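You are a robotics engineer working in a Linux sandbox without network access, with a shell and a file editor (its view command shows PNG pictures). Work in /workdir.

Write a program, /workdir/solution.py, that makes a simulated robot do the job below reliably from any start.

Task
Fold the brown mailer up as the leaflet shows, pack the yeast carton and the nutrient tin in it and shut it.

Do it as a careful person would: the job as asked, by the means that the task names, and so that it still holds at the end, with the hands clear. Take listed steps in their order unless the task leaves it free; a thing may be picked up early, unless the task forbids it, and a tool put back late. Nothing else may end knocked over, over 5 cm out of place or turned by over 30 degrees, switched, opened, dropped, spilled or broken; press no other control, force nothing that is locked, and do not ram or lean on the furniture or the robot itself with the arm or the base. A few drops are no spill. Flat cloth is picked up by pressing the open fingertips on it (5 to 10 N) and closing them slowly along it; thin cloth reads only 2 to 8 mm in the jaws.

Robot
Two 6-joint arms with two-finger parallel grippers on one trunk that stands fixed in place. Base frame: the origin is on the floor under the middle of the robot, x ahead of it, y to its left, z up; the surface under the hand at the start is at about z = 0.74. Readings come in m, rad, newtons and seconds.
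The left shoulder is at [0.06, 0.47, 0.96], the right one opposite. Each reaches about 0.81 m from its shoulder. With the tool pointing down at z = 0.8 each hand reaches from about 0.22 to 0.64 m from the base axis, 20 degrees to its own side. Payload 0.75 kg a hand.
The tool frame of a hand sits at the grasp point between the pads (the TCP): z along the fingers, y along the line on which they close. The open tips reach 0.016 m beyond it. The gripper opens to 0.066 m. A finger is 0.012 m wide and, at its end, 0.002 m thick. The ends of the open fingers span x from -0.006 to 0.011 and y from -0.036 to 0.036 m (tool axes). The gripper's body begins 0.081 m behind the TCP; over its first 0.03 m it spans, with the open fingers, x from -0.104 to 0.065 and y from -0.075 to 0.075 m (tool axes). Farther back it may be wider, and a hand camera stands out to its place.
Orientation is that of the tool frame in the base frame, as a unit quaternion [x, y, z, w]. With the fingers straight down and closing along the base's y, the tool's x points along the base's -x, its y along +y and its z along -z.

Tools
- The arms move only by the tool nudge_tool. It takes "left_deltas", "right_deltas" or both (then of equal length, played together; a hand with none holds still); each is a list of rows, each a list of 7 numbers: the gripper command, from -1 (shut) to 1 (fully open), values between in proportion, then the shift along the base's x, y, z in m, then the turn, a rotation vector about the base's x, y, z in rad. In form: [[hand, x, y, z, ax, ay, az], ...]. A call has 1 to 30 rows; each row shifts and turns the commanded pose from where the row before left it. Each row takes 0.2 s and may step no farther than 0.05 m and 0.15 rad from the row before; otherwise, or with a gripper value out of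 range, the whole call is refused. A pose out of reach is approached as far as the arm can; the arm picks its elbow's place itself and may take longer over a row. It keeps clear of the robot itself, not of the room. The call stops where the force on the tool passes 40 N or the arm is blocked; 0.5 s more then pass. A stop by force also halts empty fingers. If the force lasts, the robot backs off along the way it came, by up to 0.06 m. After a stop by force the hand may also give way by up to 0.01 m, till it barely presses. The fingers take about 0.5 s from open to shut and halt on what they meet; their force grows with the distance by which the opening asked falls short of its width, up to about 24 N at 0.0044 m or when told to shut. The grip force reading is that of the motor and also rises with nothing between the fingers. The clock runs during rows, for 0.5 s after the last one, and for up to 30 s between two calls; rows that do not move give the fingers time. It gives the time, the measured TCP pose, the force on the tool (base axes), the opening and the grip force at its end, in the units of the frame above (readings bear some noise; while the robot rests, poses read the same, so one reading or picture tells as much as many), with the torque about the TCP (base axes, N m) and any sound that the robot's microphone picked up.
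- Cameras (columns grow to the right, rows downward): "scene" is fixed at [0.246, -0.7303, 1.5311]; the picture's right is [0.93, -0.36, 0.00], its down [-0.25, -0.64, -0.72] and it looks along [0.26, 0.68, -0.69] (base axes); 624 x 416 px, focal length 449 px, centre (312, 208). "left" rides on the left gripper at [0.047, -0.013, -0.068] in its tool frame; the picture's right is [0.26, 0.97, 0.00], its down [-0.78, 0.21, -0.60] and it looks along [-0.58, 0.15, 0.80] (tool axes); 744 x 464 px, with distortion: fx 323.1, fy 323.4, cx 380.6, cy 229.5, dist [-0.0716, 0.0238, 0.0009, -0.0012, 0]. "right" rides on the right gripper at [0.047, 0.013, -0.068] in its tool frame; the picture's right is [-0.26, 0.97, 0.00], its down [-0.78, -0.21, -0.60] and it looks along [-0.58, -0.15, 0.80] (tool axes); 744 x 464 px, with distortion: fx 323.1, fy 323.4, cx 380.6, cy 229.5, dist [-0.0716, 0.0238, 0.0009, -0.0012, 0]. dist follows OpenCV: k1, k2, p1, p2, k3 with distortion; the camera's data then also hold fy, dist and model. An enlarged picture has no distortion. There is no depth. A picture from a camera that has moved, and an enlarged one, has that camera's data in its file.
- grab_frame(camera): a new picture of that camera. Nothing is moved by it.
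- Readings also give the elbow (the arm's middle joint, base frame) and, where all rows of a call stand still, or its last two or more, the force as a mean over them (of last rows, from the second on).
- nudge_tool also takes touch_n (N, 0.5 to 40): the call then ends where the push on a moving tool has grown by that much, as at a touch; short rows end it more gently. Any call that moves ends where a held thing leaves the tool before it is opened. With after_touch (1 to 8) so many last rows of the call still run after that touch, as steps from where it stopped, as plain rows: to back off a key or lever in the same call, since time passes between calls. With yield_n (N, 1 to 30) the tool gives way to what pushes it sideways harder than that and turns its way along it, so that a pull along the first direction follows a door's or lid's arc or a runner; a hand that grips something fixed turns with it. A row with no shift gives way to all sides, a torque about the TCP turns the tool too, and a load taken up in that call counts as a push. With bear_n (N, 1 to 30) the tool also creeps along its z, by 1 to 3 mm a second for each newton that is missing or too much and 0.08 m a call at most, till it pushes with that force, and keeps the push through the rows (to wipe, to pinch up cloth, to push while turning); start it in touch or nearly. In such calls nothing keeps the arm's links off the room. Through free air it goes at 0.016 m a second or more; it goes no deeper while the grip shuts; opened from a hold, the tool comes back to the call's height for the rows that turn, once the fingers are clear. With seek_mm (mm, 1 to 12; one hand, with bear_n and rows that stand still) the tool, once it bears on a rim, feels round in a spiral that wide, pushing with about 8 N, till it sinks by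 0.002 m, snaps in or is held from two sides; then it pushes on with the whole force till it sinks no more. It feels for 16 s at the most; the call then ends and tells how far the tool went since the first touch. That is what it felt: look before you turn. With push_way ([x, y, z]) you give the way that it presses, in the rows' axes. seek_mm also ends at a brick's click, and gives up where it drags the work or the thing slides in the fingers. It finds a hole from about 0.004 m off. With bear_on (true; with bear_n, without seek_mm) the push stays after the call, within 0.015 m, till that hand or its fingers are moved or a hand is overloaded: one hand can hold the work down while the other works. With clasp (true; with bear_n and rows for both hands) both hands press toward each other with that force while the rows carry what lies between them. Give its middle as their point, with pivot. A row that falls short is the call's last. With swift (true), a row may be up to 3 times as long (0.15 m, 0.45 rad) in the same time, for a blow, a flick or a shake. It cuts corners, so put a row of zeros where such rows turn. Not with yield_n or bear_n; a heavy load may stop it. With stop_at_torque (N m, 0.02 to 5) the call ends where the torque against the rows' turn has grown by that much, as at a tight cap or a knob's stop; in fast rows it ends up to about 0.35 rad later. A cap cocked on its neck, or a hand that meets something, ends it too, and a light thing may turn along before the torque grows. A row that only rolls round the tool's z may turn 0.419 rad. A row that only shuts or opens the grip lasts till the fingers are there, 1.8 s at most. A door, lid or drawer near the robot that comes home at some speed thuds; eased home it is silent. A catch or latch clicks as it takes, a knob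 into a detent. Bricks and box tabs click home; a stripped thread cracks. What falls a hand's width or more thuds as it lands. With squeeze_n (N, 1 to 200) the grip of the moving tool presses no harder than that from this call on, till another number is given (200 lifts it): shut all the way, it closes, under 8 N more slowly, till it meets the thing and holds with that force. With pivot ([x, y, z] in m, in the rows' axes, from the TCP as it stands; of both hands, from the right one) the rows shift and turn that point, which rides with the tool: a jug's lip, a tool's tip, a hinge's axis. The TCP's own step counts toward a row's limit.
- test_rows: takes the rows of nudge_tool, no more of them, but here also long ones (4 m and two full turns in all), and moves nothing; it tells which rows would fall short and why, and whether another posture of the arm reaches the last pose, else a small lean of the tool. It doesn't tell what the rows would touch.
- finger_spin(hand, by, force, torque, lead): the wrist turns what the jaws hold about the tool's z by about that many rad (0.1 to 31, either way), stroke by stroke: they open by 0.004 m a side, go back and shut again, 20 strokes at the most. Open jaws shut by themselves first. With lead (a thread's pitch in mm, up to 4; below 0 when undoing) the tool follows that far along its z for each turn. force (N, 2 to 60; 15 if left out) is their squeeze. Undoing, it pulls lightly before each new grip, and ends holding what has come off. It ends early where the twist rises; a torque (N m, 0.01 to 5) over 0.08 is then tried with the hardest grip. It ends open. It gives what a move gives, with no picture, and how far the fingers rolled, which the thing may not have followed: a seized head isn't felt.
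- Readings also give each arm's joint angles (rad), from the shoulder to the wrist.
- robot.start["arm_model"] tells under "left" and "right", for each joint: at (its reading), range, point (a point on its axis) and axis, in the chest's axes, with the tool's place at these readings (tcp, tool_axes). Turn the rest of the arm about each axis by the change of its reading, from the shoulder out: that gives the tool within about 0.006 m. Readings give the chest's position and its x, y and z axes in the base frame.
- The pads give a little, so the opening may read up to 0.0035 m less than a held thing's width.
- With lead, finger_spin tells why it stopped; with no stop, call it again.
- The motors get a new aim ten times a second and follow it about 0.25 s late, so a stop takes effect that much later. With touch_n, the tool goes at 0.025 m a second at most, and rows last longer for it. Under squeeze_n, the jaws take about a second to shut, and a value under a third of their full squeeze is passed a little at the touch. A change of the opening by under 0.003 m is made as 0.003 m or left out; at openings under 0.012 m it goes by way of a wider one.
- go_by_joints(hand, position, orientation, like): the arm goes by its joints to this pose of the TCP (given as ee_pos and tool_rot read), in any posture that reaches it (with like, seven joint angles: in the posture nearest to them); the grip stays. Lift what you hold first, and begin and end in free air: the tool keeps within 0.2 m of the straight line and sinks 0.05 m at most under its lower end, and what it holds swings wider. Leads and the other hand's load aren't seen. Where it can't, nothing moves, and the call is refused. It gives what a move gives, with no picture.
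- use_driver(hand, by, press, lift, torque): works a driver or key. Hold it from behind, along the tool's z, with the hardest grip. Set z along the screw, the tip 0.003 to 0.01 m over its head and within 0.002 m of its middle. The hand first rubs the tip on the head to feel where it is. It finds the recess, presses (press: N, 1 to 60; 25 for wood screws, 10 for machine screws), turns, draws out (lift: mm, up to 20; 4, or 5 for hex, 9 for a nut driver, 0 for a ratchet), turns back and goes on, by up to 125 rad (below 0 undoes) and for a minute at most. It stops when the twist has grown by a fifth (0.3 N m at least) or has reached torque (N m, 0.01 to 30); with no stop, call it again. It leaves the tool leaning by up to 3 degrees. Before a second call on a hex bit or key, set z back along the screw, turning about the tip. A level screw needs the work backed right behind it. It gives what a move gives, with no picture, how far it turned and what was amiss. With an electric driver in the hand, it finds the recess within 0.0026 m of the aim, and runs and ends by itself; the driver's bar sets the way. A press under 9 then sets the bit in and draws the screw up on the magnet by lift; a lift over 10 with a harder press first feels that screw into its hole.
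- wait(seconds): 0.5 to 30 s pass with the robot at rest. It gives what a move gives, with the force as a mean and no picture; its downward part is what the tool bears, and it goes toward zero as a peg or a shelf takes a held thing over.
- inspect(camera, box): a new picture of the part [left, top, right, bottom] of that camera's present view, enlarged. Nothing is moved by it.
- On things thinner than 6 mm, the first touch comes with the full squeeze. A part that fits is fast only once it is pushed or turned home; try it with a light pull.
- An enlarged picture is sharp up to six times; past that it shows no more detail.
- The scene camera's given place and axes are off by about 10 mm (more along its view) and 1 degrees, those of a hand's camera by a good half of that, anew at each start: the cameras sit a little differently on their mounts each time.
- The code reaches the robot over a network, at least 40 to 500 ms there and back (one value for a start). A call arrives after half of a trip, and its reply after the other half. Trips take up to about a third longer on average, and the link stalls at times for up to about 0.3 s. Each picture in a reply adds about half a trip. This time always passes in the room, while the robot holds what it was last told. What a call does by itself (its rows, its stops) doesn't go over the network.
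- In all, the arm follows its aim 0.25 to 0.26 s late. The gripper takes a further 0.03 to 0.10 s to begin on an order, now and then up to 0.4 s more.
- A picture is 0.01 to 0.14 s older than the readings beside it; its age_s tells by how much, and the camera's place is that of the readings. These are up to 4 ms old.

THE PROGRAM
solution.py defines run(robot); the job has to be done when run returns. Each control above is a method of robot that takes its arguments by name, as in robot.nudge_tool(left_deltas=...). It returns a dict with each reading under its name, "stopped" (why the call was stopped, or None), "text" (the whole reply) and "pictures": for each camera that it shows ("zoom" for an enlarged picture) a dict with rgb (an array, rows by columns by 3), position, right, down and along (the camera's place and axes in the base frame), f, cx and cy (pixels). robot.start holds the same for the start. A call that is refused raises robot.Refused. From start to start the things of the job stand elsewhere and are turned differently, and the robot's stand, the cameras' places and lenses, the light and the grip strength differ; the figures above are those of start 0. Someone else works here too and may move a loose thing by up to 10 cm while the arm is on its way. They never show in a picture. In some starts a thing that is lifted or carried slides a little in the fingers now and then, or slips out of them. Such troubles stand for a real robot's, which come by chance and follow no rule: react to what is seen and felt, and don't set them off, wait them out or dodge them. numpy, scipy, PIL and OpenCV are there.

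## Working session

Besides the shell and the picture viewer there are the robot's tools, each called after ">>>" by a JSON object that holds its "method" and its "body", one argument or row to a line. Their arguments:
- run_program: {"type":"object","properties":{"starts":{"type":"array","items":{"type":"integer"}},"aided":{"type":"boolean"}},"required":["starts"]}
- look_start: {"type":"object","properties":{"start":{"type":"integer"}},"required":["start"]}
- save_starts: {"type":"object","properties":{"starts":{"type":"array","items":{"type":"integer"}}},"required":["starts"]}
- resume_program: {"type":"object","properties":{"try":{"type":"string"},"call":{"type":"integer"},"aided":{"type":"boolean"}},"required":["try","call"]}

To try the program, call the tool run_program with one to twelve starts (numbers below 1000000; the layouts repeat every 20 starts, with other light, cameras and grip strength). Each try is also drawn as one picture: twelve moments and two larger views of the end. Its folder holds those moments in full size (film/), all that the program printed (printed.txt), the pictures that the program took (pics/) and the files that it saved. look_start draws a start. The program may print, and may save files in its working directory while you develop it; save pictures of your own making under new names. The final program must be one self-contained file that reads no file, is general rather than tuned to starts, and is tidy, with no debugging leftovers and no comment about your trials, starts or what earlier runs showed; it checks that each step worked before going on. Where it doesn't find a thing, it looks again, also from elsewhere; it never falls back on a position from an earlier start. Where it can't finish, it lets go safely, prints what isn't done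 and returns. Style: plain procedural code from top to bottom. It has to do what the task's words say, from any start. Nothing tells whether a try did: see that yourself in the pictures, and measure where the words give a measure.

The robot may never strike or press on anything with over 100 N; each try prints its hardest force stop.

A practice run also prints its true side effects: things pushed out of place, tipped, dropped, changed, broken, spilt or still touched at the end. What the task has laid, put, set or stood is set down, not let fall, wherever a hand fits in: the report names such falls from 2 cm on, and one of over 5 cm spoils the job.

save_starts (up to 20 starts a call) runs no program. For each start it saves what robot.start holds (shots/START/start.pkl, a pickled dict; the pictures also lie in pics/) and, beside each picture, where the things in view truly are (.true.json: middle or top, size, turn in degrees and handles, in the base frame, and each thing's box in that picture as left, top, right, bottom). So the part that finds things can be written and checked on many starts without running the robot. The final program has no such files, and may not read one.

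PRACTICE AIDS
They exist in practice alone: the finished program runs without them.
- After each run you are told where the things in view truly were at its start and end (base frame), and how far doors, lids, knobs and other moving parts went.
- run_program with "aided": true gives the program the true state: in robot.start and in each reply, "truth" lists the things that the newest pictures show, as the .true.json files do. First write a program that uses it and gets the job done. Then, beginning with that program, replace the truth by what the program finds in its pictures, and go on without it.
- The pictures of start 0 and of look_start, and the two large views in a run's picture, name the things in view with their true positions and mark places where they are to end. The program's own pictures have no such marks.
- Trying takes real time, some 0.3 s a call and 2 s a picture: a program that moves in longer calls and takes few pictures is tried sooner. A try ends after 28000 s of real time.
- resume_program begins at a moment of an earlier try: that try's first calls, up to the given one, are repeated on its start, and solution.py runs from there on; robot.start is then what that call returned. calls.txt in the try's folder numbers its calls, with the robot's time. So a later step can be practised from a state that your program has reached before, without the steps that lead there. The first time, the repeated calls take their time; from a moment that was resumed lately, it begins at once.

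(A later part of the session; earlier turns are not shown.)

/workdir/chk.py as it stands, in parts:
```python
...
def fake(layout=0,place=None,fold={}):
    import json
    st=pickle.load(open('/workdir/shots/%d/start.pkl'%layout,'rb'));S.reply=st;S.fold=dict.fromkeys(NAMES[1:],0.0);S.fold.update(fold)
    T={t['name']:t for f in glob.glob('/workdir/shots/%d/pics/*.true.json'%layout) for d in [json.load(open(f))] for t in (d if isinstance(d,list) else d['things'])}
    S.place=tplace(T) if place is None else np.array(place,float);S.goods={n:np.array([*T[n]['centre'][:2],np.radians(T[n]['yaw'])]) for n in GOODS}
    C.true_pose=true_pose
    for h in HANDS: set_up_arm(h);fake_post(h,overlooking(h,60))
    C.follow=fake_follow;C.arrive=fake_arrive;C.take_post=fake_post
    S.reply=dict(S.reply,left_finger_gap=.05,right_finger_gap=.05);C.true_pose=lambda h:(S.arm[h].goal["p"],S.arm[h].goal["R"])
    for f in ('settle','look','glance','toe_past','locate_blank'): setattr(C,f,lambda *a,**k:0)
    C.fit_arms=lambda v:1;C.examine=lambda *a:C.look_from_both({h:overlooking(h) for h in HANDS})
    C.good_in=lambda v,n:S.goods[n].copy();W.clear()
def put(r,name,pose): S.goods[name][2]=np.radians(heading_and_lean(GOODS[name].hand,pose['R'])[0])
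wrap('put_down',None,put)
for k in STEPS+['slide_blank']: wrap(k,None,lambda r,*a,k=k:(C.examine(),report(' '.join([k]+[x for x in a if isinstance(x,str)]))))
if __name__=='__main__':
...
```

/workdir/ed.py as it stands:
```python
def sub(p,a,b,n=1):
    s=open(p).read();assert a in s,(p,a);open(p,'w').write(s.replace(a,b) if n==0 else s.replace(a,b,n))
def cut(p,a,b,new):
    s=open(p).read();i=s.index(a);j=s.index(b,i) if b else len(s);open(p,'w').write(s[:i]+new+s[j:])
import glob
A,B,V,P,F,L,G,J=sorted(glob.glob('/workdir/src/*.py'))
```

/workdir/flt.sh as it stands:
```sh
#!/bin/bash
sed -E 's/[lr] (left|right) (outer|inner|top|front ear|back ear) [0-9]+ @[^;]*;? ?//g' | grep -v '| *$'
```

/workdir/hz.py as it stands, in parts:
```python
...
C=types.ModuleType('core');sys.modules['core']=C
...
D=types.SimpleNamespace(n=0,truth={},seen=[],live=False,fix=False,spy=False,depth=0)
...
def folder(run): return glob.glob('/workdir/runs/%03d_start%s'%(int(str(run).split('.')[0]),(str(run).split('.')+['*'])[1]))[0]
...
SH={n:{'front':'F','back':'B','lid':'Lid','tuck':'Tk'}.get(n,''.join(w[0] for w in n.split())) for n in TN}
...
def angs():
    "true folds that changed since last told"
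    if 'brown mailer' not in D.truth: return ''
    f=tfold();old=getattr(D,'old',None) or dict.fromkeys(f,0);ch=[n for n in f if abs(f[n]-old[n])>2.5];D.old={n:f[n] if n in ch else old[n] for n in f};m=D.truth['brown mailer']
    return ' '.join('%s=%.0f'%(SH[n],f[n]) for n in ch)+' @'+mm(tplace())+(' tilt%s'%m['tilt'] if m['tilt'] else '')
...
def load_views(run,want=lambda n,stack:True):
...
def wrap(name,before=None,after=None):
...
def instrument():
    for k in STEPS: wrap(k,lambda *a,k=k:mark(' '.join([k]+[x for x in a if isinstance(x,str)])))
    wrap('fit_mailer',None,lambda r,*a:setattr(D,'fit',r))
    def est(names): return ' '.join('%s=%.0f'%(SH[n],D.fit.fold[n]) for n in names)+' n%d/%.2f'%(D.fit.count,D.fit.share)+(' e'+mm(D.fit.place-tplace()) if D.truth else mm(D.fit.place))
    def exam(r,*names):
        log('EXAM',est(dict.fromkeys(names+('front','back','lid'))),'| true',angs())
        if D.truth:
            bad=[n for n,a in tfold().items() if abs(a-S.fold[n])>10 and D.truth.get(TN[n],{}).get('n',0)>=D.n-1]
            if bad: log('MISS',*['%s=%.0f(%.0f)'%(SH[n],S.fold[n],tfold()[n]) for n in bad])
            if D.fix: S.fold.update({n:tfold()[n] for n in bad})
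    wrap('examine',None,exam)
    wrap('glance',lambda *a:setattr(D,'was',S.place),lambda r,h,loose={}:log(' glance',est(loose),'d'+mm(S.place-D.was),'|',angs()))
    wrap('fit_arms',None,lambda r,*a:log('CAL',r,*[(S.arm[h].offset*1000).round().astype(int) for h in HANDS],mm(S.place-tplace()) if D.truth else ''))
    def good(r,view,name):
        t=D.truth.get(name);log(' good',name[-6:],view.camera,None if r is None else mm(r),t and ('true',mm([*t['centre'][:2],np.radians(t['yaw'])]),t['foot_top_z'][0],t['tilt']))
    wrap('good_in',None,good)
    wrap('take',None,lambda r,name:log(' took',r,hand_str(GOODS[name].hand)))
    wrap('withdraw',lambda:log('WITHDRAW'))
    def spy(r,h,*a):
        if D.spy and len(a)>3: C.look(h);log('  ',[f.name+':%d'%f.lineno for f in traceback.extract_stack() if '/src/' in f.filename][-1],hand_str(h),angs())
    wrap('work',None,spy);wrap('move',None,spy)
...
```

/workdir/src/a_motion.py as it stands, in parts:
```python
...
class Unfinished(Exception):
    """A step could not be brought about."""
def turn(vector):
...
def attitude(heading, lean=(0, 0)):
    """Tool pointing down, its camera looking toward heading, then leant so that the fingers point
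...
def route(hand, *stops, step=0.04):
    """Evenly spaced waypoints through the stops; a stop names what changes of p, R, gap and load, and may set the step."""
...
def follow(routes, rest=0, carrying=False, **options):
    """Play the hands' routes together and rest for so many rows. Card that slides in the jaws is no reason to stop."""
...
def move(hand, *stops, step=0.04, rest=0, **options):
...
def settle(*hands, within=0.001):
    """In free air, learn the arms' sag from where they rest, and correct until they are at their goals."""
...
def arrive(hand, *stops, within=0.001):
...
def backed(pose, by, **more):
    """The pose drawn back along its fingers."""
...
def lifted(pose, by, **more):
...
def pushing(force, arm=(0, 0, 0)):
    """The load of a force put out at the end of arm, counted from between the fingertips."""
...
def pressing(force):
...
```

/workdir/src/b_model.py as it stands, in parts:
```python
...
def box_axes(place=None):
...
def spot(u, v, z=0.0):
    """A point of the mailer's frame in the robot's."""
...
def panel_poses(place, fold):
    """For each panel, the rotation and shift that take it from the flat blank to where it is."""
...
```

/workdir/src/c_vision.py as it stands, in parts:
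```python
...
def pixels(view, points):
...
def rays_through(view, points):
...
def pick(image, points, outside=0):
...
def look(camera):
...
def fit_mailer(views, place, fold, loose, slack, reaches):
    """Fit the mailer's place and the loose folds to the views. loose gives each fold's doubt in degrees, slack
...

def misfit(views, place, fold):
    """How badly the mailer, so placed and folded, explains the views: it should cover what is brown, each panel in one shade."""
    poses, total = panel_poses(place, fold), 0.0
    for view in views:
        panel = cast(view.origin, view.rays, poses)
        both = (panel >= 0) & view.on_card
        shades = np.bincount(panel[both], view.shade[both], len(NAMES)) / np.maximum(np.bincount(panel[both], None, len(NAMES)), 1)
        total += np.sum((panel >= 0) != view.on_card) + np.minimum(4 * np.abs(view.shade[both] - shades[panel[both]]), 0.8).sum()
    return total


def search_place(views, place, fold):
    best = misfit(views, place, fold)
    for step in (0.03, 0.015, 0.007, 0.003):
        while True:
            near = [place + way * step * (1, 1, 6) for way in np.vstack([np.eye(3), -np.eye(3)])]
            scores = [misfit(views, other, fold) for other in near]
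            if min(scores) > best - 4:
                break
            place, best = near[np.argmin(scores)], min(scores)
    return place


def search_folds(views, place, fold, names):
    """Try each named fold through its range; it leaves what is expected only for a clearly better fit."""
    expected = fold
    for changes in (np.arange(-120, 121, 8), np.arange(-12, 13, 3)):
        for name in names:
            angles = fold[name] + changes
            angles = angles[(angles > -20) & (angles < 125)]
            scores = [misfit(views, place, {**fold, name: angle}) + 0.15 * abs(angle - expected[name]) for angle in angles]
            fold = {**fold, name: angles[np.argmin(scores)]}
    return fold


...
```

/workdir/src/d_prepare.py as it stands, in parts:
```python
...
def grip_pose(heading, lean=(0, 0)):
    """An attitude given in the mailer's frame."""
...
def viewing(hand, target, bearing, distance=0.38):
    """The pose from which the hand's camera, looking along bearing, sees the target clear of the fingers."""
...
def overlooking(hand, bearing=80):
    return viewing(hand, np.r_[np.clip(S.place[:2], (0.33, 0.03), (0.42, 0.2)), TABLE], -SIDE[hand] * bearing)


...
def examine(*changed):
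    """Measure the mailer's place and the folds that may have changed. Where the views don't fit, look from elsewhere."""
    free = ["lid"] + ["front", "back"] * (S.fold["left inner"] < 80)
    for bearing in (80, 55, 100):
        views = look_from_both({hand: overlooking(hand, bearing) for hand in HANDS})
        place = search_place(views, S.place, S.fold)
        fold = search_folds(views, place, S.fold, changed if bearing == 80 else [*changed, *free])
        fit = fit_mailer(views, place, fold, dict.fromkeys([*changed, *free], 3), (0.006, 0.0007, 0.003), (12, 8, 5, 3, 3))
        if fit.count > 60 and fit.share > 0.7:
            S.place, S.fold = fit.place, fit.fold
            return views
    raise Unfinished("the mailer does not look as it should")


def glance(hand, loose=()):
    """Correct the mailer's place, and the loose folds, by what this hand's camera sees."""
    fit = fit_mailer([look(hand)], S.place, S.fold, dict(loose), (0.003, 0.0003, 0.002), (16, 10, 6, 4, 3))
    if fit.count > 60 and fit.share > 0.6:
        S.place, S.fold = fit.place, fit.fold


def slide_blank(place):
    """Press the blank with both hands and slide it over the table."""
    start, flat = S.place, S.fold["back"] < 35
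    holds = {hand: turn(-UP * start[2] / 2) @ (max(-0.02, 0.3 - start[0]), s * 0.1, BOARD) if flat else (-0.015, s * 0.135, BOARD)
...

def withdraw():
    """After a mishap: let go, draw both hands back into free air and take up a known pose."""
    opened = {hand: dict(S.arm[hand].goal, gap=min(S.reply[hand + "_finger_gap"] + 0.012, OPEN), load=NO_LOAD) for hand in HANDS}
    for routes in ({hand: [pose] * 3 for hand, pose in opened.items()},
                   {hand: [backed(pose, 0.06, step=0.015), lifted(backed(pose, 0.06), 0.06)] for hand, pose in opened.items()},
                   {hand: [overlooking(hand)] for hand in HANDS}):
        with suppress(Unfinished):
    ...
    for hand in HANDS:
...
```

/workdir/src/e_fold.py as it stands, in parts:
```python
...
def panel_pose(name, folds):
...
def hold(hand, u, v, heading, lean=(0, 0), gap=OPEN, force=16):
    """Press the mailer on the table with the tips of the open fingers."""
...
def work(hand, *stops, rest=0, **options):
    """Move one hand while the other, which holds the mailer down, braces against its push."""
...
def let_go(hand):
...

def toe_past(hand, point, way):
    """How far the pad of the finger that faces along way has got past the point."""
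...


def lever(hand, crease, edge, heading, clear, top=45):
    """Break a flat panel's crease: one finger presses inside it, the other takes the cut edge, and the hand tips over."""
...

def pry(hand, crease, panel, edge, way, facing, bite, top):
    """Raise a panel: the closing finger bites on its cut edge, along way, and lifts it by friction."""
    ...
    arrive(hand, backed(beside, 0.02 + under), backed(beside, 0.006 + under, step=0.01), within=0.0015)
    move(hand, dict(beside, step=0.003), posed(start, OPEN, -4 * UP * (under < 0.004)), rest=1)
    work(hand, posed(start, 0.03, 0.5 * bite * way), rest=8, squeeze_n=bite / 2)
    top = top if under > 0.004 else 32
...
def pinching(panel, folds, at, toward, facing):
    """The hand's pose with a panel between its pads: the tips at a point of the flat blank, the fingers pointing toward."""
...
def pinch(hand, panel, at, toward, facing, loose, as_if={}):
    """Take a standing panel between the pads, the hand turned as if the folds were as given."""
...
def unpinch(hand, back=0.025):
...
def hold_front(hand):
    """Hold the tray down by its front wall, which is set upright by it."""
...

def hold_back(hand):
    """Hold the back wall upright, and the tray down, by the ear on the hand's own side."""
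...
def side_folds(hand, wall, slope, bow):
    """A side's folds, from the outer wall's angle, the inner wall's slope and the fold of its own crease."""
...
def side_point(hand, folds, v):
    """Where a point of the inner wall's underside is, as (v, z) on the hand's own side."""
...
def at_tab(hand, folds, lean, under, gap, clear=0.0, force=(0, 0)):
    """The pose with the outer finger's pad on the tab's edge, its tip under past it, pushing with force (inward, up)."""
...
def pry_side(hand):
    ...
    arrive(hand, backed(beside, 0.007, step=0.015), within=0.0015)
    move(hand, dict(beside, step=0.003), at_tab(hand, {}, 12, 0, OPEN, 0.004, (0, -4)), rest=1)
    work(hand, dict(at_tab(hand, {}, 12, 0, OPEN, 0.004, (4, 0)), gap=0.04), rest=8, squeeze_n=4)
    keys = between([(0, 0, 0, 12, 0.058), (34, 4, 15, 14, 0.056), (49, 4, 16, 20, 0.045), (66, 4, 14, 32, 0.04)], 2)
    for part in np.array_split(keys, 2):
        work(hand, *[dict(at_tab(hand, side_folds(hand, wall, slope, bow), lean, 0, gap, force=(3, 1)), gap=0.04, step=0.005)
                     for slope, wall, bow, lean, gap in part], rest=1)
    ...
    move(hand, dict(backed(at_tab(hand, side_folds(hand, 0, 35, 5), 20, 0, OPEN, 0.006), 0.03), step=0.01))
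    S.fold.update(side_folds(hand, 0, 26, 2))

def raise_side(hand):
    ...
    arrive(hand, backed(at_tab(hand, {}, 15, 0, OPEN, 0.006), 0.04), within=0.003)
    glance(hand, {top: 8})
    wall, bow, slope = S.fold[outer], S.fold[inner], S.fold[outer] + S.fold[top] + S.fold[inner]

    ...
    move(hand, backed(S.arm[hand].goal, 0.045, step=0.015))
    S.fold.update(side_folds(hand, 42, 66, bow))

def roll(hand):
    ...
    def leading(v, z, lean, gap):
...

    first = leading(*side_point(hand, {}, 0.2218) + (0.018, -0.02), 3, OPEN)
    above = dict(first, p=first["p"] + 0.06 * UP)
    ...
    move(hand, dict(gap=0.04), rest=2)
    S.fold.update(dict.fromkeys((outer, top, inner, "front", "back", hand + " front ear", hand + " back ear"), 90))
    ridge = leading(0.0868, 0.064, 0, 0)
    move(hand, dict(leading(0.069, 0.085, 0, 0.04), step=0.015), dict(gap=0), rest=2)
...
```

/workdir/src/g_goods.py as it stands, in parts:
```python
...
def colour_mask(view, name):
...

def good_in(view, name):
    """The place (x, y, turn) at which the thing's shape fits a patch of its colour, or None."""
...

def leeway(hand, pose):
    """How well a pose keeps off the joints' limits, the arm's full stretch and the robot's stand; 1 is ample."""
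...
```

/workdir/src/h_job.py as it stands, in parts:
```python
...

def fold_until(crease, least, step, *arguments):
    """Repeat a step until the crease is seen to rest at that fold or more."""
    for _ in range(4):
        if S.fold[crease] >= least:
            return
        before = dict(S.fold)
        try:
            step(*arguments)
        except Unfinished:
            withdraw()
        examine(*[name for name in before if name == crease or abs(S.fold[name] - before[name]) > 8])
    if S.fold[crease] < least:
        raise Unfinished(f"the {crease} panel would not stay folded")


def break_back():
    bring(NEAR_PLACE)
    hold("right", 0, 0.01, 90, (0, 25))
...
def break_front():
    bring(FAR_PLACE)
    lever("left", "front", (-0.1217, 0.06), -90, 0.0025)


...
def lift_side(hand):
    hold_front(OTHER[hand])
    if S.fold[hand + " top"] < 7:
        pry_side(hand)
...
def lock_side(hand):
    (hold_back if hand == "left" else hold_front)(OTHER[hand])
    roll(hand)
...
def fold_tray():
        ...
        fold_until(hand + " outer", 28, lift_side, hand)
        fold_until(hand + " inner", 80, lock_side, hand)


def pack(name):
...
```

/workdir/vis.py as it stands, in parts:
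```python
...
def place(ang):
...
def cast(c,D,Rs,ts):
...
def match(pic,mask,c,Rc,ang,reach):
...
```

View /workdir/v/s1.png

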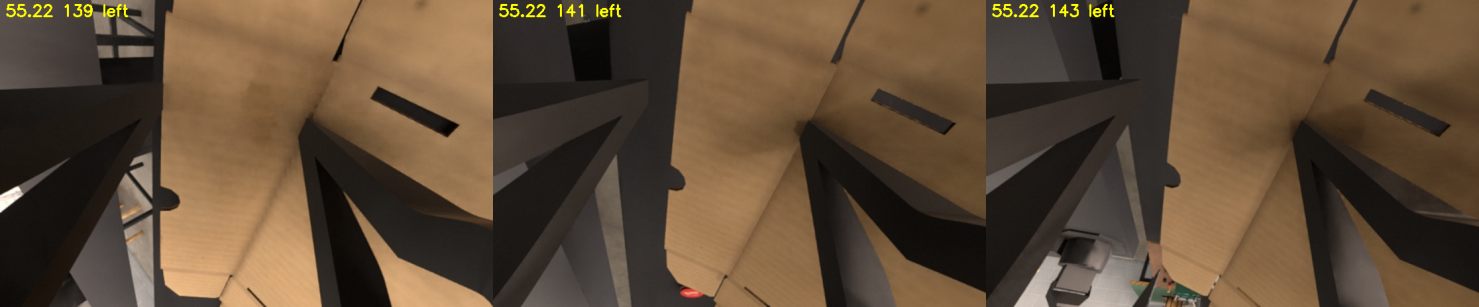

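```bash
cd /workdir; for s in 21 23 24 26 27 36; do n=$(grep -m1 'lever:' runs/055_start$s/dbg.txt | cut -d' ' -f1 | tr -d '#'); echo "-- $s"; python3 lg.py 55.$s $((n-3)) $((n-1)) l | cut -d' ' -f7-; done; grep -h 'EXAM' runs/055_start31/dbg.txt; grep -h 'CAL' runs/055_*/dbg.txt | cut -d' ' -f2- | tr -s ' '
```

```text
-- 21
err [-1.3  1.7 -1.4] rot 0 0 0 ld 0 0 -15 F 1 -2 24 gap 66>65.8/0
err [-0.9  1.7 -1.2] rot 0 0 0 ld 0 0 -15 F -9 8 24 gap 45>61.8/10
err [-2.3  1.6 -2. ] rot 0 0 0 ld 1 0 -14 F -13 8 22 gap 45>57.4/10
-- 23
err [-0.3  0.1  0.2] rot 0 0 0 ld 0 0 -15 F -7 7 25 gap 66>65.7/0
err [0.1 0.2 0.1] rot 0 0 0 ld 0 0 -15 F -6 4 30 gap 45>62.1/9
err [-0.9  0.7 -0.8] rot 0 1 0 ld 1 0 -14 F -14 9 25 gap 45>57.6/9
-- 24
err [ 0.1 -0.2 -0.5] rot 0 0 0 ld 0 0 -15 F 2 -6 32 gap 66>65.7/0
err [ 0.1 -0.1 -0.2] rot 0 0 0 ld 0 0 -15 F -7 7 26 gap 45>62.4/9
err [-1.3 -0.  -1. ] rot 0 0 0 ld 1 0 -14 F -13 8 23 gap 45>57.8/10
-- 26
err [ 2.2  1.  -0.4] rot 0 0 0 ld 0 0 -15 F 5 -7 28 gap 66>66.1/0
err [ 0.8  0.9 -0.5] rot 0 0 0 ld 0 0 -15 F -6 5 24 gap 45>65.1/9
err [-0.6  0.9 -0.8] rot 0 0 0 ld 1 0 -14 F -15 8 25 gap 45>59.8/8
-- 27
err [ 0.9 -0.3  0.1] rot 0 0 0 ld 0 0 -15 F -1 3 28 gap 66>65.7/0
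err [ 0.3 -0.4  0. ] rot 0 0 0 ld 0 0 -15 F -9 9 27 gap 45>63.3/9
err [-2.1 -0.5 -1. ] rot 0 0 0 ld 1 0 -14 F -13 6 26 gap 45>57.8/10
-- 36
err [-1.7  1.3 -0.1] rot 0 0 -1 ld 0 0 -12 F -8 7 24 gap 45>62.6/8
err [-1.7  1.2 -0.1] rot 0 0 0 ld 0 0 -9 F -7 6 23 gap 45>62.6/8
err [-3.7  1.2 -1. ] rot 0 0 -1 ld 1 0 -14 F -15 9 24 gap 45>57.9/8
#56 EXAM F=1 B=0 Lid=-0 n960/1.00 e(1,-2,0) | true  @(361,72,21)
#64 EXAM F=1 B=0 Lid=-0 n956/1.00 e(1,-2,-1) | true  @(343,73,9)
#70 EXAM F=1 B=0 Lid=-1 n940/1.00 e(1,-2,-1) | true  @(342,73,8)
#76 EXAM F=1 B=0 Lid=-0 n955/1.00 e(2,-2,-0) | true  @(338,73,5)
CAL True [ 0 -4 9 8 0 -21] [-27 -7 8 71 34 -79] (-4,2,-1)
CAL True [ 0 -5 11 8 1 -22] [-26 -7 7 72 34 -79] (-4,1,-0)
CAL True [ 34 7 -13 -63 -10 36] [-1 5 -9 -4 20 19] (-1,0,-1)
CAL True [ 33 5 -10 -63 -11 35] [-1 5 -9 -5 19 20] (1,0,-1)
CAL True [ 2 4 -2 -31 11 -36] [ 6 4 -11 18 -17 41] (1,2,0)
CAL True [ 2 3 -1 -31 11 -36] [ 6 3 -9 18 -18 42] (0,3,0)
CAL True [-48 -3 2 124 28 -16] [ 5 1 2 -14 11 -9] (-3,-1,-0)
CAL True [-47 -4 2 125 29 -15] [ 5 0 4 -13 11 -10] (-4,-2,-0)
CAL True [ 1 -2 4 29 -22 -12] [-22 -2 4 25 36 -58] (-3,-2,-1)
CAL True [ 2 -3 3 31 -21 -12] [-21 -1 4 25 36 -59] (-1,-3,-1)
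CAL True [ 5 3 -5 -22 -33 14] [-13 1 0 33 -41 5] (9,2,-0)
CAL True [ 6 2 -4 -23 -33 15] [-13 1 1 33 -41 5] (8,1,-0)
CAL True [ -8 1 -3 45 -15 -9] [-22 -1 4 34 10 -15] (2,-2,-0)
CAL True [ -2 1 2 5 -9 -19] [-19 -1 -7 60 10 -13] (1,3,-1)
CAL True [ -1 0 2 5 -10 -18] [-18 -2 -6 60 10 -13] (0,1,-0)
```

```bash
cd /workdir; for s in 26 27 36; do echo "-- $s"; sed -n '/== lift_side/,$p' runs/055_start$s/dbg.txt | grep '^#' | grep -v 'glance F\|roll:\|raise_side:289' | sed -E 's/ n[0-9]+\/[0-9.]+ e\([^)]*\)//; s/ +/ /g' | cut -c1-120; done
```

```text
-- 26
#326 == lift_side left t=612
#335 glance d(-2,-0,-0) | F=90 @(354,96,0)
#340 pry_side:260 l[-34 183 49]g40/0 lfe=86 @(352,86,-1)
#342 pry_side:260 l[-34 164 80]g40/0 @(352,86,-1)
#348 glance lt=1 d(-2,-10,-0) | @(352,86,-1)
#352 raise_side:282 l[-33 161 44]g16/0 @(352,85,-1)
#353 UNFINISHED the inner wall was missed lift_side:89 raise_side:285 l[-30 168 42]g0/26 r[-63 -36 29]g3/4
#353 WITHDRAW
#361 EXAM lo=-1 F=86 B=70 Lid=6 | true F=86 @(354,84,0)
#361 == lift_side left t=680
#374 glance d(-0,3,-0) | F=90 @(353,84,-1)
#380 pry_side:260 l[-32 182 47]g41/0 @(350,73,-2)
#382 pry_side:260 l[-32 163 79]g41/0 @(350,74,-2)
#387 glance lt=1 d(-2,-10,-1) | @(350,74,-2)
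#393 raise_side:282 l[-34 163 43]g16/0 @(350,74,-2)
#394 UNFINISHED the inner wall was missed lift_side:89 raise_side:285 l[-32 169 40]g0/26 r[-63 -39 30]g3/4
#394 WITHDRAW
#402 EXAM lo=-1 F=86 B=70 Lid=6 | true F=86 @(352,73,-1)
#402 == lift_side left t=754
#410 glance d(-1,2,-0) | F=90 @(350,72,-1)
#415 pry_side:260 l[-33 182 47]g39/0 @(347,61,-1)
#417 pry_side:260 l[-34 163 79]g39/0 @(347,61,-1)
#422 glance lt=19 d(0,0,0) | @(347,61,-1)
#426 raise_side:282 l[-31 160 43]g16/0 @(347,61,-1)
#427 UNFINISHED the inner wall was missed lift_side:89 raise_side:285 l[-30 167 40]g0/25 r[-66 -48 30]g3/3
#427 WITHDRAW
#435 EXAM lo=-8 lt=16 F=86 B=70 Lid=5 | true F=86 @(348,61,-1)
#435 MISS lt=16(1)
#435 == lift_side left t=817
#444 glance d(0,0,0) | F=90 @(346,61,-2)
#445 STOP stopped in row 5 (left hand): the force on the tool passed its limit at 45 N (the readings are from after the 
#445 UNFINISHED a hand was stopped on its way move:203 follow:197 l[-33 197 7]g66/0 r[-64 -38 37]g2/33
#445 WITHDRAW
#453 EXAM lo=-1 F=86 B=70 Lid=6 | true F=86 @(349,61,-1)
#453 WITHDRAW
#458 == end t=858
-- 27
#294 == lift_side left t=589
#302 glance d(-2,1,-0) | F=90 @(350,94,-1)
#307 pry_side:260 l[-34 186 46]g41/1 lo=11 lt=9 li=8 @(348,86,-1)
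#309 pry_side:260 l[-34 165 77]g41/1 lo=24 lt=12 li=11 @(349,85,-1)
#314 glance lt=16 d(-0,-7,0) | lo=8 lt=0 li=0 @(348,85,-1)
#318 raise_side:282 l[-34 162 43]g17/0 lo=27 lt=11 li=10 @(348,81,-1)
#321 raise_side:286 l[-34 110 101]g2/34 lfe=88 lo=73 lt=3 li=5 ro=5 @(349,90,-1) tilt5
#323 raise_side:288 l[-35 150 80]g2/33 lo=37 lt=9 li=18 @(348,91,-1) tilt5
#330 EXAM lo=36 lt=19 F=86 B=70 Lid=2 | true F=86 lfe=86 li=14 ro=1 @(348,90,-1)
#330 MISS lt=19(7) li=2(14)
#330 == lock_side left t=666
#332 glance B=69 rbe=86 d(-1,2,0) | @(348,90,-1)
#345 TXT heard: click, click
#361 EXAM B=89 lbe=95 lo=97 lt=-5 li=87 F=90 Lid=1 | true lt=94 @(345,91,-1)
#361 MISS lt=-5(94)
#361 == lift_side right t=735
#371 glance d(-1,-1,1) | F=90 B=88 @(345,89,0)
#376 pry_side:260 r[ -32 -184 46]g39/2 ro=9 rt=10 ri=9 @(343,99,0) tilt1
#378 pry_side:260 r[ -31 -164 79]g39/1 ro=23 @(343,99,0) tilt1
#383 glance rt=12 d(0,0,0) | ro=7 rt=0 ri=0 @(342,99,-1) tilt1
#387 raise_side:282 r[ -31 -162 45]g14/2 ro=20 rt=13 ri=12 @(343,110,0) tilt1
#390 raise_side:286 r[ -32 -108 104]g3/7 rfe=88 rbe=87 ro=66 rt=7 @(341,101,0) tilt1
#392 raise_side:288 r[ -32 -150 84]g3/8 ro=32 ri=21 @(341,100,0) tilt3
#396 Traceback (most recent call last):
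#396 == end t=805
-- 36
#311 == lift_side left t=596
#319 glance d(-3,1,0) | F=90 @(355,91,0)
#324 pry_side:260 l[-33 183 48]g39/0 @(354,83,0)
#326 pry_side:260 l[-34 163 80]g39/0 @(354,83,0)
#332 glance lt=-1 d(-1,-7,-0) | @(354,83,0)
#336 raise_side:282 l[-31 160 44]g16/0 @(354,83,0)
#337 UNFINISHED the inner wall was missed lift_side:89 raise_side:285 l[-30 167 41]g0/21 r[-62 -38 30]g3/5
#337 WITHDRAW
#345 EXAM lo=-1 F=87 B=69 Lid=4 | true F=87 @(355,82,1)
#345 == lift_side left t=664
#354 glance d(-3,3,0) | F=90 @(353,82,1)
#359 pry_side:260 l[-34 182 47]g39/0 @(351,81,1)
#361 pry_side:260 l[-34 164 78]g39/0 @(351,81,1)
#367 glance lt=-1 d(-1,-2,0) | @(351,81,1)
#372 raise_side:282 l[-31 162 42]g16/0 @(351,81,1)
#373 UNFINISHED the inner wall was missed lift_side:89 raise_side:285 l[-30 169 40]g0/21 r[-62 -43 34]g3/4
#373 WITHDRAW
#381 EXAM lo=-1 F=87 B=69 Lid=4 | true F=87 @(352,80,2)
#381 == lift_side left t=733
#388 glance d(-1,2,0) | F=90 @(352,80,2)
#393 pry_side:260 l[-32 184 47]g40/0 @(350,75,2)
#395 pry_side:260 l[-35 165 77]g40/0 @(350,75,2)
#400 glance lt=-1 d(-1,-5,-0) | @(350,75,2)
#404 raise_side:282 l[-32 161 44]g16/0 @(350,75,2)
#405 UNFINISHED the inner wall was missed lift_side:89 raise_side:285 l[-31 167 41]g0/20 r[-62 -40 32]g3/5
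#405 WITHDRAW
#413 EXAM lo=-1 F=87 B=69 Lid=4 | true F=87 @(351,74,2)
#413 == lift_side left t=798
#425 glance d(-1,3,-0) | @(351,75,2)
#430 pry_side:260 l[-31 185 48]g41/2 F=90 lo=6 lt=14 li=14 @(349,69,2)
#432 pry_side:260 l[-33 164 79]g40/0 lo=0 lt=7 li=-2 @(349,69,2)
#438 glance lt=4 d(-2,-6,-0) | @(349,69,2)
#442 raise_side:282 l[-33 163 42]g16/1 lo=18 lt=27 li=11 @(349,67,1)
#445 raise_side:286 l[-34 111 102]g2/26 lo=71 lt=8 li=2 ro=5 @(349,71,2) tilt5
#447 raise_side:288 l[-33 150 83]g2/26 lo=35 lt=16 li=13 @(349,71,1) tilt5
#454 EXAM lo=34 lt=21 F=87 B=70 Lid=4 | true F=87 lt=13 li=9 ro=1 @(346,70,3)
#454 == lock_side left t=879
#457 glance B=69 rbe=76 d(1,-4,0) | @(346,70,3)
#468 TXT heard: click, click
#482 EXAM B=88 lo=92 lt=82 li=90 F=90 Lid=3 | true @(345,69,1)
#482 MISS lt=82(94)
#482 == lift_side right t=943
#490 glance d(-1,0,-0) | @(343,69,0) tilt1
#496 pry_side:260 r[ -30 -186 48]g42/2 ro=7 rt=13 ri=12 @(341,75,1)
#498 pry_side:260 r[ -31 -166 80]g41/1 ro=16 rt=26 @(341,75,1)
#503 glance rt=12 d(-1,4,-1) | ro=2 rt=10 ri=0 @(340,74,0)
#507 raise_side:282 r[ -32 -162 44]g17/1 ro=17 rt=30 ri=12 @(340,75,1)
#510 raise_side:286 r[ -33 -109 102]g2/26 rfe=88 rbe=88 ro=72 rt=10 ri=-1 @(341,74,1) tilt4
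#512 raise_side:288 r[ -33 -150 83]g2/26 rfe=85 rbe=84 ro=34 rt=21 ri=8 @(341,73,1) tilt6
#516 Traceback (most recent call last):
#516 == end t=1012
```

```bash
cd /workdir; python3 lg.py 55.31 49 73 | grep -v 'goal [-0-9]* [-0-9]* [0-9][0-9]\+ ' ; for s in 21 22 23 24 26 27 36; do grep -B9 -m2 '== calibrate' runs/055_start$s/dbg.txt | grep EXAM | sed 's/.*@//' | tr '\n' ' '; echo; done; grep -h MISS runs/055_*/dbg.txt | cut -d' ' -f3- | tr '\n' ';'; echo; grep -h 'sweep:1[0-9]* .*[FB]=1[0-9][0-9]' runs/055_*/dbg.txt | tr -s ' '
```

```text
52 l goal 18 100 3 err [-0.8  2.7 -0.6] rot 0 1 0 ld 3 0 -6 F -13 7 13 gap 0>0.0/26
52 r goal -55 -86 3 err [-0.5 -0.7  0.3] rot 0 0 0 ld -3 0 -6 F 11 13 1 gap 0>0.0/26
60 l goal -1 102 3 err [-0.3  3.  -0.4] rot 0 0 0 ld 1 2 -6 F -10 5 11 gap 0>0.0/26
60 r goal -38 -95 3 err [ 2.1 -2.2  0.2] rot 0 0 0 ld -3 0 -6 F 13 11 3 gap 0>0.0/26
66 l goal -13 101 3 err [-4.1 -0.9 -0.8] rot 0 0 0 ld 1 1 -6 F -3 -3 15 gap 0>0.0/26
66 r goal -27 -98 3 err [ 2.8 -1.7  0.2] rot 0 0 0 ld -3 0 -6 F 12 11 4 gap 0>0.0/26
72 l goal -14 101 3 err [-2.  -0.6 -0.8] rot 0 0 0 ld 1 1 -6 F -9 3 13 gap 0>0.0/26
72 r goal -26 -99 3 err [ 3.9 -0.3  0.1] rot 0 0 0 ld -2 0 -6 F 14 12 5 gap 0>0.0/26
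(336,56,-7) (337,69,-1) 
(332,56,7) (334,68,2) 
(325,72,-3) 
(339,62,5) (337,68,2) 
(335,59,-1) 
(313,61,5) (321,67,2) 
(325,52,-1) (332,66,0) 
F=122(85);lt=21(7) li=2(15);lt=98(88);F=122(85);rfe=74(86);lt=16(1);F=107(86);lt=19(7) li=2(14);lt=-5(94);F=122(86) lfe=0(-11) rfe=0(-11);lt=82(94);
#160 sweep:142 l[ 12 -26 30]g66/2 F=142 lfe=-10 rfe=-10 @(388,121,0)
#189 sweep:142 l[ 12 -26 30]g66/1 F=143 lfe=-11 rfe=-11 @(384,125,1)
#158 sweep:142 l[ 11 -28 31]g66/0 F=143 lfe=-12 rfe=-12 @(372,117,-1)
#164 sweep:142 l[ 9 -26 28]g66/0 F=144 lfe=-13 rfe=-13 @(380,115,1)
```

```bash
cd /workdir; python3 sv.py 55.21 166 167 294 363 364 388
```

```text
(no output)
```

View /workdir/v/s1.png

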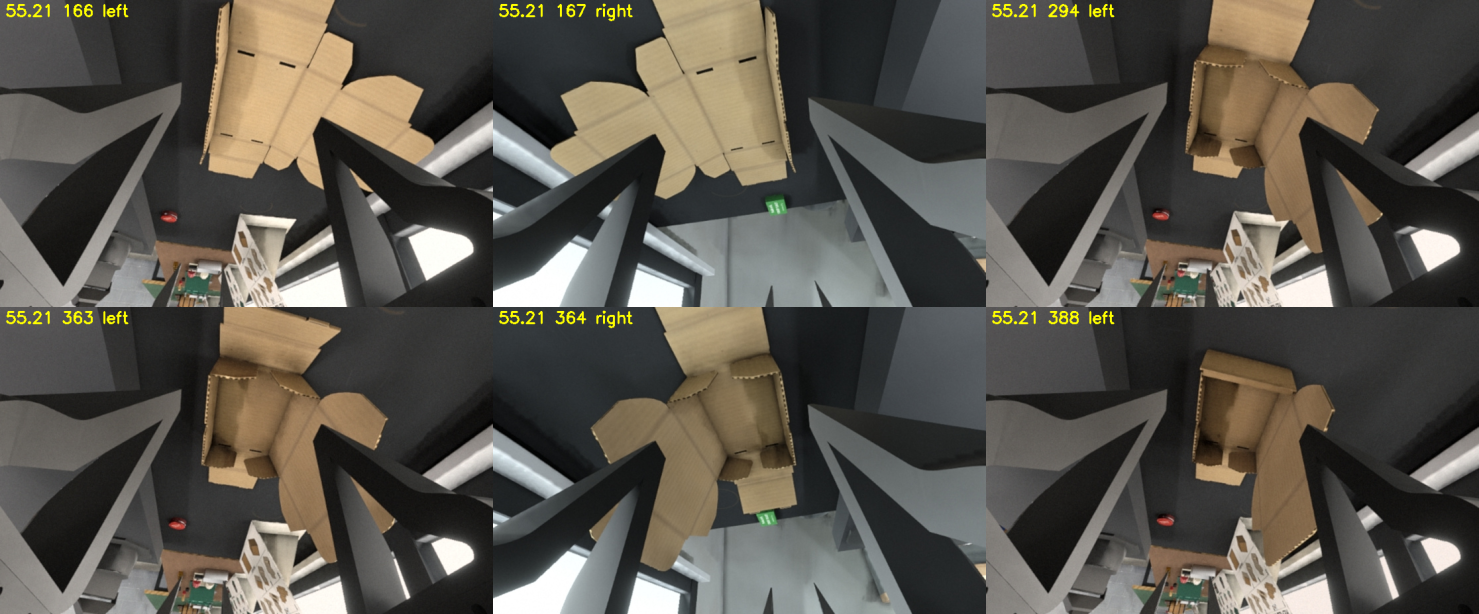

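```bash
cd /workdir; python3 - <<'E'
from ed import *
# vision: shading only for ears
cut(V,'def misfit(','def search_place','''def misfit(views, place, fold, shaded=False):
    """How badly the mailer, so placed and folded, explains the views: it should cover what is brown and, if shaded, show each panel in one shade."""
    poses, total = panel_poses(place, fold), 0.0
    for view in views:
        panel = cast(view.origin, view.rays, poses)
        total += np.sum((panel >= 0) != view.on_card)
        for number in range(len(NAMES) * shaded):
            shade = view.shade[(panel == number) & view.on_card]
            total += np.minimum(4 * np.abs(shade - shade.mean()), 0.8).sum() if len(shade) else 0
    return total


''')
sub(V,'(angles > -20) & (angles < 125)','(angles > -14) & (angles < 105)')
sub(V,'{**fold, name: angle}) + 0.15','{**fold, name: angle}, "ear" in name) + 0.15')
sub(P,'''    return viewing(hand, np.r_[np.clip(S.place[:2], (0.33, 0.03), (0.42, 0.2)), TABLE], -SIDE[hand] * bearing)''',
'''    x, y = np.clip(S.place[:2], (0.33, 0.03), (0.42, 0.2))
    return viewing(hand, np.array([x, y + 0.05 * SIDE[hand], TABLE]), -SIDE[hand] * bearing)''')
sub(P,'''["lid"] + ["front", "back"] * (S.fold["left inner"] < 80)''','''["front", "back", "lid"] if S.fold["left inner"] < 80 else ["lid"]''')
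cut(P,'def glance','def withdraw','''def glance(hand, loose=()):
    """Correct the mailer's place, and the loose folds, by what this hand's camera sees."""
    views, loose = [look(hand)], dict(loose)
    fold = search_folds(views, S.place, S.fold, [name for name in loose if loose[name] > 10])
    fit = fit_mailer(views, S.place, fold, loose, (0.003, 0.0003, 0.002), (16, 10, 6, 4, 3))
    if fit.count > 60 and fit.share > 0.6:
        S.place, S.fold = fit.place, fit.fold


''')
sub(F,'''def hold_back(hand):''','''def drag_tray(place):
    """Take the mailer by its standing front wall and slide it over the table."""
    start, grip = S.place, ((-0.097, 0.03), -15, -1)
    pinch("left", "front", *grip, {"front": 4})
    S.place = place
    move("left", dict(pinching("front", {}, *grip), step=0.008, place=(start + place) / 2), dict(place=place), rest=2)
    settle("left", within=0.002)
    unpinch("left")


def slide_blank(place):
    """Press the flat blank with both hands and slide it over the table. It trails the fingers, so they go a little farther."""
    start = S.place
    holds = {hand: turn(-UP * start[2] / 2) @ (max(-0.02, 0.3 - start[0]), s * 0.1, BOARD) for hand, s in SIDE.items()}
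    follow({hand: route(hand, dict(p=spot(*holds[hand]) + 0.07 * UP, R=attitude(0, (0, -s * 8)), gap=0),
                        dict(p=spot(*holds[hand]) + 0.015 * UP)) for hand, s in SIDE.items()}, rest=2)
    settle(*HANDS, within=0.003)
    stops = {hand: [dict(p=spot(*holds[hand]), step=0.004, place=start), dict(load=pressing(10))] for hand in HANDS}
    count = int(max(np.linalg.norm(place[:2] - start[:2]) / 0.006, abs(start[2]) / 0.04)) + 1
    for share in np.linspace(0, 1.08, count + 1)[1:]:
        S.place = start + (place - start) * share
        for hand in HANDS:
            way = spot(*holds[hand]) - stops[hand][0]["p"]
            stops[hand].append(dict(p=spot(*holds[hand]), load=pressing(10) + pushing(6 * way / (np.linalg.norm(way) + 0.003)), place=S.place))
    follow({hand: route(hand, *stops[hand]) for hand in HANDS}, rest=2)
    follow({hand: route(hand, dict(load=NO_LOAD), dict(p=spot(*holds[hand]) + 0.07 * UP, step=0.015, place=place)) for hand in HANDS})
    S.place = place


def bring(place):
    for slack in (1, 1, 1.3, 1.6, 2):
        if np.all(np.abs(S.place - place) < slack * np.array([0.008, 0.015, 0.05])):
            return
        (slide_blank if S.fold["front"] < 60 else drag_tray)(place)
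        examine()
    raise Unfinished("the mailer would not slide into reach")


def hold_back(hand):''')
cut(F,'def toe_past','def pry(','''def lever(hand):
    """Break the front wall's crease: one finger presses inside it, the other takes the cut edge, and the hand tips over.
    The arm adds to the bite, so that the inner finger does not slide into the crease."""
    edge = np.array([-0.1217, 0.072, 0])

    def posed(angle, weight, bite=0, lifting=0, gap=None):
        R, t = panel_pose("front", {"front": angle})
        pad = spot(*edge + (OPEN - 0.002, 0, BOARD)) + 0.002 * sin(angle) * UP
        span = R @ (edge - 0.0012 * UP) + t - pad
        half = span / np.linalg.norm(span) * (gap or np.linalg.norm(span)) / 2
        load = pushing(box_axes() @ (bite, 0, -weight), -half) + pushing(lifting * R[:, 2], half)
        return dict(p=pad + half, R=grip_pose(-90, (-np.degrees(np.arcsin(span[2] / np.linalg.norm(span))), 0)), gap=gap or 0.045, load=load, fold={"front": angle})

    flat = posed(0, 0, gap=OPEN)
    arrive(hand, lifted(flat, 0.07), lifted(flat, 0.03, step=0.02), within=0.003)
    glance(hand)
    flat = posed(0, 0, gap=OPEN)
    arrive(hand, lifted(flat, 0.007, step=0.01))
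    move(hand, dict(flat, step=0.003), posed(0, 14, gap=OPEN))
    move(hand, posed(0, 14, 5), rest=7, squeeze_n=8)
    move(hand, *[posed(angle, 14, 5, np.interp(angle, (0, 10, 30), (1, 4, 2))) for angle in np.r_[1.5, 3, 6, 10:46:5]], rest=2)
    end = posed(45, 0, gap=OPEN)
    move(hand, dict(gap=OPEN), end, backed(end, 0.03, step=0.006), lifted(end, 0.1, R=flat["R"], step=0.03), squeeze_n=200)
    S.fold["front"] = 18


''')
sub(F,'''posed(start, OPEN, -4 * UP * (under < 0.004)), rest=1)
    work(hand, posed(start, 0.03, 0.5 * bite * way), rest=8, squeeze_n=bite / 2)''','''posed(start, OPEN, -4 * UP * (under < 0.004)), rest=1, squeeze_n=bite / 2)
    work(hand, posed(start, 0.03, 0.5 * bite * way), rest=8)''')
sub(F,'''(0, -4)), rest=1)
    work(hand, dict(at_tab(hand, {}, 12, 0, OPEN, 0.004, (4, 0)), gap=0.04), rest=8, squeeze_n=4)''','''(0, -4)), rest=1, squeeze_n=4)
    work(hand, dict(at_tab(hand, {}, 12, 0, OPEN, 0.004, (4, 0)), gap=0.034), rest=8)''')
sub(F,'force=(3, 1)), gap=0.04, step=0.005)','force=(3, 1)), gap=0.034, step=0.005)')
sub(F,'S.fold.update(side_folds(hand, 0, 26, 2))','S.fold.update(side_folds(hand, 3, 13, 0))')
sub(F,'''    glance(hand, {top: 8})
''','''    glance(hand, {top: 12})
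    if side_point(hand, {}, 0.2218)[1] < 0.003:
        raise Unfinished("the side fell back flat")
''')
sub(F,'''    S.fold.update(side_folds(hand, 42, 66, bow))''','''    S.fold.update(side_folds(hand, 35, 58, 10))''')
sub(F,'''    first = leading(*side_point''','''    S.heard = ""
    first = leading(*side_point''')
sub(F,'''    S.fold.update(dict.fromkeys((outer, top, inner, "front", "back", hand + " front ear", hand + " back ear"), 90))
''','''    S.fold.update(dict.fromkeys((outer, top, inner), 90))
''')
s=open(F).read();open(F,'w').write(s+'''    if S.heard.count("click") < 2:
        S.fold.update({outer: 55, top: 55, inner: 37})
    else:
        S.fold.update({"front": 89, "back": 88, hand + " front ear": 90, hand + " back ear": 90})
''')
cut(J,'def fold_until','def break_back','''def fold_until(crease, least, step, *arguments):
    """Repeat a step until the crease is seen to rest at that fold or more."""
    side = crease.split()[0]
    watched = [side + " outer", side + " top"] if crease.endswith(("outer", "inner")) else [crease]
    for _ in range(5):
        if S.fold[crease] >= least:
            return
        try:
            step(*arguments)
        except Unfinished:
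            withdraw()
        examine(*watched)
    if S.fold[crease] < least:
        raise Unfinished(f"the {crease} panel would not stay folded")


''')
sub(J,'''    lever("left", "front", (-0.1217, 0.06), -90, 0.0025)
''','''    hold("right", -0.035, -0.068, 0, (0, 30), 0)
    lever("left")
    let_go("right")
''')
sub(J,'''    hold_front(OTHER[hand])
    if S.fold[hand + " top"] < 7:''','''    bring(MID_PLACE)
    hold_front(OTHER[hand])
    if side_point(hand, {}, 0.2218)[1] < 0.01:''')
sub(J,'''    (hold_back if''','''    bring(MID_PLACE)
    (hold_back if''')
sub(J,'''        fold_until(hand + " inner", 80, lock_side, hand)
''','''        fold_until(hand + " inner", 80, lock_side, hand)
    bring(MID_PLACE)
''')
cut(G,'def good_in','def leeway','''def patches_in(view, name):
    """The patches of the thing's colour on the table, largest first: their pixels, place and the size of a pixel there."""
    count, labels, sizes, middles = cv2.connectedComponentsWithStats(colour_mask(view, name))
    patches = []
    for label in 1 + np.argsort(-sizes[1:, cv2.CC_STAT_AREA])[:8]:
        ray = rays_through(view, middles[label])[0]
        depth = (TABLE + 0.012 - view.origin[2]) / ray[2]
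        (x, y, _), scale = view.origin + depth * ray, depth / view.K[0, 0]
        if depth > 0 and 0.1 < x < 0.75 and abs(y) < 0.57 and sizes[label, cv2.CC_STAT_AREA] * scale ** 2 > 0.0002:
            patches.append(SimpleNamespace(points=np.argwhere(labels == label)[:, ::-1], at=(x, y), scale=scale))
    return patches


def good_in(view, name):
    """The place (x, y, turn) at which the thing's shape fits a patch of its colour, or None."""
    def misses(x):
        corners = pixels(view, GOODS[name].shape @ turn(UP * x[2]).T + (x[0], x[1], TABLE))
        return ((corners @ COMPASS.T).max(0) - np.sum(rim * COMPASS, 1))[free] * patch.scale

    for patch in patches_in(view, name):
        rim = patch.points[np.argmax(patch.points @ COMPASS.T, 0)]
        free = pick(view.hidden, rim + 3 * COMPASS, outside=1) == 0
        if free.sum() > 14:
            fit = min((least_squares(misses, np.r_[patch.at, yaw], x_scale=(1, 1, 20), max_nfev=30) for yaw in (0, 1, 2)), key=lambda fit: fit.cost)
            if np.mean(fit.fun ** 2) < 0.0025 ** 2:
                return fit.x
    return None


def find_good(name):
    """Look where the thing was seen last, then over the mailer and along its side of the table, following any glimpse of its colour."""
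    hand = GOODS[name].hand
    s = SIDE[hand]
    likely = [S.goods[name][:2]] if name in S.goods else [patch.at for patch in patches_in(look("scene"), name)[:1]]
    for x, y in likely + [(0.4, 0.32 * s), S.place[:2], (0.28, 0.42 * s), (0.5, 0.2 * s)]:
        for bearing in (np.interp(x, (0.3, 0.45), (80, 30)), 95):
            move(hand, viewing(hand, np.array([np.clip(x, 0.3, 0.5), y, TABLE]), -s * bearing, 0.34), rest=4)
            view = look(hand)
            seen, patches = good_in(view, name), patches_in(view, name)
            if seen is not None:
                S.goods[name] = seen
                return
            if not patches:
                break
            x, y = patches[0].at
    raise Unfinished(f"the {name} was not found")


''')
sub(G,'''        for bearing in (np.interp(x, (0.3, 0.45), (80, 30)), 95):
''','''        for distance in (0.34, 0.38):
            bearing = np.interp(x, (0.36, 0.46), (80, 30))
''')
sub(G,'-s * bearing, 0.34)','-s * bearing, distance)')
sub('chk.py','''    return ''
''','''    S.heard+='click'
''')
sub('chk.py',"STEPS+['slide_blank']","STEPS+['slide_blank','drag_tray']")
E
cat > t9.py <<'E'
"offline: redo the examine fits of a run"
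from hz import *
import re
for run in sys.argv[1:]:
    ex={int(m[1]):m[2] for l in open(folder(run)+'/dbg.txt') for m in [re.match(r'#(\d+) MISS (.*)',l)] if m};inv={v:k for k,v in SH.items()};vs=[]
    for n,v,T,st in load_views(run,lambda n,st:n in ex or n+1 in ex):
        vs=(vs+[v])[-2:]
        if n in ex:
            names=[inv[x.split('=')[0]] for x in ex[n].split()][:1]
            if 'top' in names[0]: names=[names[0].replace('top','outer')]+names
            C.look_from_both=lambda p:vs;wrap('fit_mailer',None,lambda r,*a:setattr(D,'fit',r));t=time.time()
            C.examine(*names);print(run,n,ex[n],'->',[round(S.fold[k]) for k in names],round(D.fit.share,2),'%.1fs'%(time.time()-t))
E
python3 t9.py 55.21 55.26 55.27 55.36; python3 chk.py | ./flt.sh | cut -c1-200
```

```text
55.21 167 F=122(85) -> [85] 0.9 0.8s
55.21 364 lt=21(7) li=2(15) -> [33, 22] 0.92 0.6s
55.21 389 lt=98(88) -> [91, 88] 0.83 0.7s
55.26 196 F=122(85) -> [85] 0.89 0.5s
55.26 309 rfe=74(86) -> [74] 0.83 0.6s
55.26 435 lt=16(1) -> [-8, 16] 0.87 0.9s
55.27 165 F=107(86) -> [85] 0.92 0.7s
55.27 330 lt=19(7) li=2(14) -> [35, 20] 0.89 0.8s
55.27 361 lt=-5(94) -> [91, 87] 0.9 0.7s
55.36 171 F=122(86) lfe=0(-11) rfe=0(-11) -> [86] 0.9 0.5s
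55.36 482 lt=82(94) -> [92, 87] 0.83 0.7sTraceback (most recent call last):
  File "/workdir/chk.py", line 90, in <module>
    for n in GOODS: C.clear_away(n)
                    ~~~~~~~~~~~~^^^
  File "/workdir/hz.py", line 92, in g
    try: r=f(*a,**k)
           ~^^^^^^^^
  File "/workdir/src/h_job.py", line 21, in clear_away
    find_good(name)
    ~~~~~~~~~^^^^^^
  File "/workdir/src/g_goods.py", line 62, in find_good
    seen, patches = good_in(view, name), patches_in(view, name)
                                         ~~~~~~~~~~^^^^^^^^^^^^
  File "/workdir/src/g_goods.py", line 25, in patches_in
    count, labels, sizes, middles = cv2.connectedComponentsWithStats(colour_mask(view, name))
                                                                     ~~~~~~~~~~~^^^^^^^^^^^^
  File "/workdir/src/g_goods.py", line 17, in colour_mask
    rgb = cv2.blur(np.float32(view.rgb), (3, 3)) + 6
                              ^^^^^^^^
AttributeError: 'int' object has no attribute 'rgb'
```

```bash
cd /workdir; python3 - <<'E'
from ed import *
sub(V,'''            angles = fold[name] + changes
            angles = angles[(angles > -14) & (angles < 105)]
''','''            angles = np.unique(np.clip(fold[name] + changes, 0, 104))
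''')
sub('chk.py',"C.good_in=lambda","C.patches_in=lambda v,n:[];C.good_in=lambda")
E
python3 chk.py | ./flt.sh | cut -c1-200
```

```text
clear_away yeast carton | l AIR left inner 1 @[ 73 246   6]
break_back | l joint 106 @j1 0; l left wing 8 @16
break_back | l joint 134 @j1 8; l left wing 0 @32; l lid 6 @56; l tuck 9 @52
slide_blank | r joint 223 @j1 [ -20 -100    3]
break_front | hands 23 @l 35
raise_front | l keepout 24 @18; l front 4 @89
raise_back | l left wing 0 @65; l lid 11 @39; l tuck 11 @90
drag_tray | l keepout 17 @[-89   3  37]; l front 0 @[-63  30  37]
fold_ear left back | hands 24 @l 150; l left wing 2 @54
drag_tray | l keepout 15 @[-64  70  37]; l front 0 @[-63  34  37]; 
fold_ear right back | r leaf7 26 @0[  40  -40 -218][  87 -136   18]; r joint 225 @j1 150; 
drag_tray | l keepout 15 @[-63  30  37]; l front 0 @[-72  47  37]
fold_ear right front | r front 3 @150
fold_ear left front | l front 3 @150
lift_side left | r front 0 @[-62 -40  37]; 
lock_side left | r keepout 14 @[   7 -102   49]; l front 10 @[-18  90  13]; 
lift_side right | r joint 170 @j4 4 48 14; l front 0 @[-62  40  37]; 
lock_side right | hands 28 @l [-62  40  37]; l front 0 @90; r front 10 @[-18 -90  13]; 
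pack yeast carton | l joint 177 @j4 [  4 220  21]; 
pack nutrient tin | r joint 134 @j1 [  4 -31   9]; 
square_wing right | r joint 182 @j1 160 -11; r right wing 0 @86 0
square_wing left | l left wing 0 @86 0
square_tuck | l joint 144 @j2 [ 70  20 299]; hands 25 @r [-25 -90  60]; l tuck 1 @42
lower_lid | hands 24 @r [-25 -90  60]; l AIR tuck 0 @[ 64  20 222]; l tuck 3 @0 40; l lid 7 @24 101; r right wing 9 @[-25 -90  60]; r lid 11 @[-25 -90  60]
```

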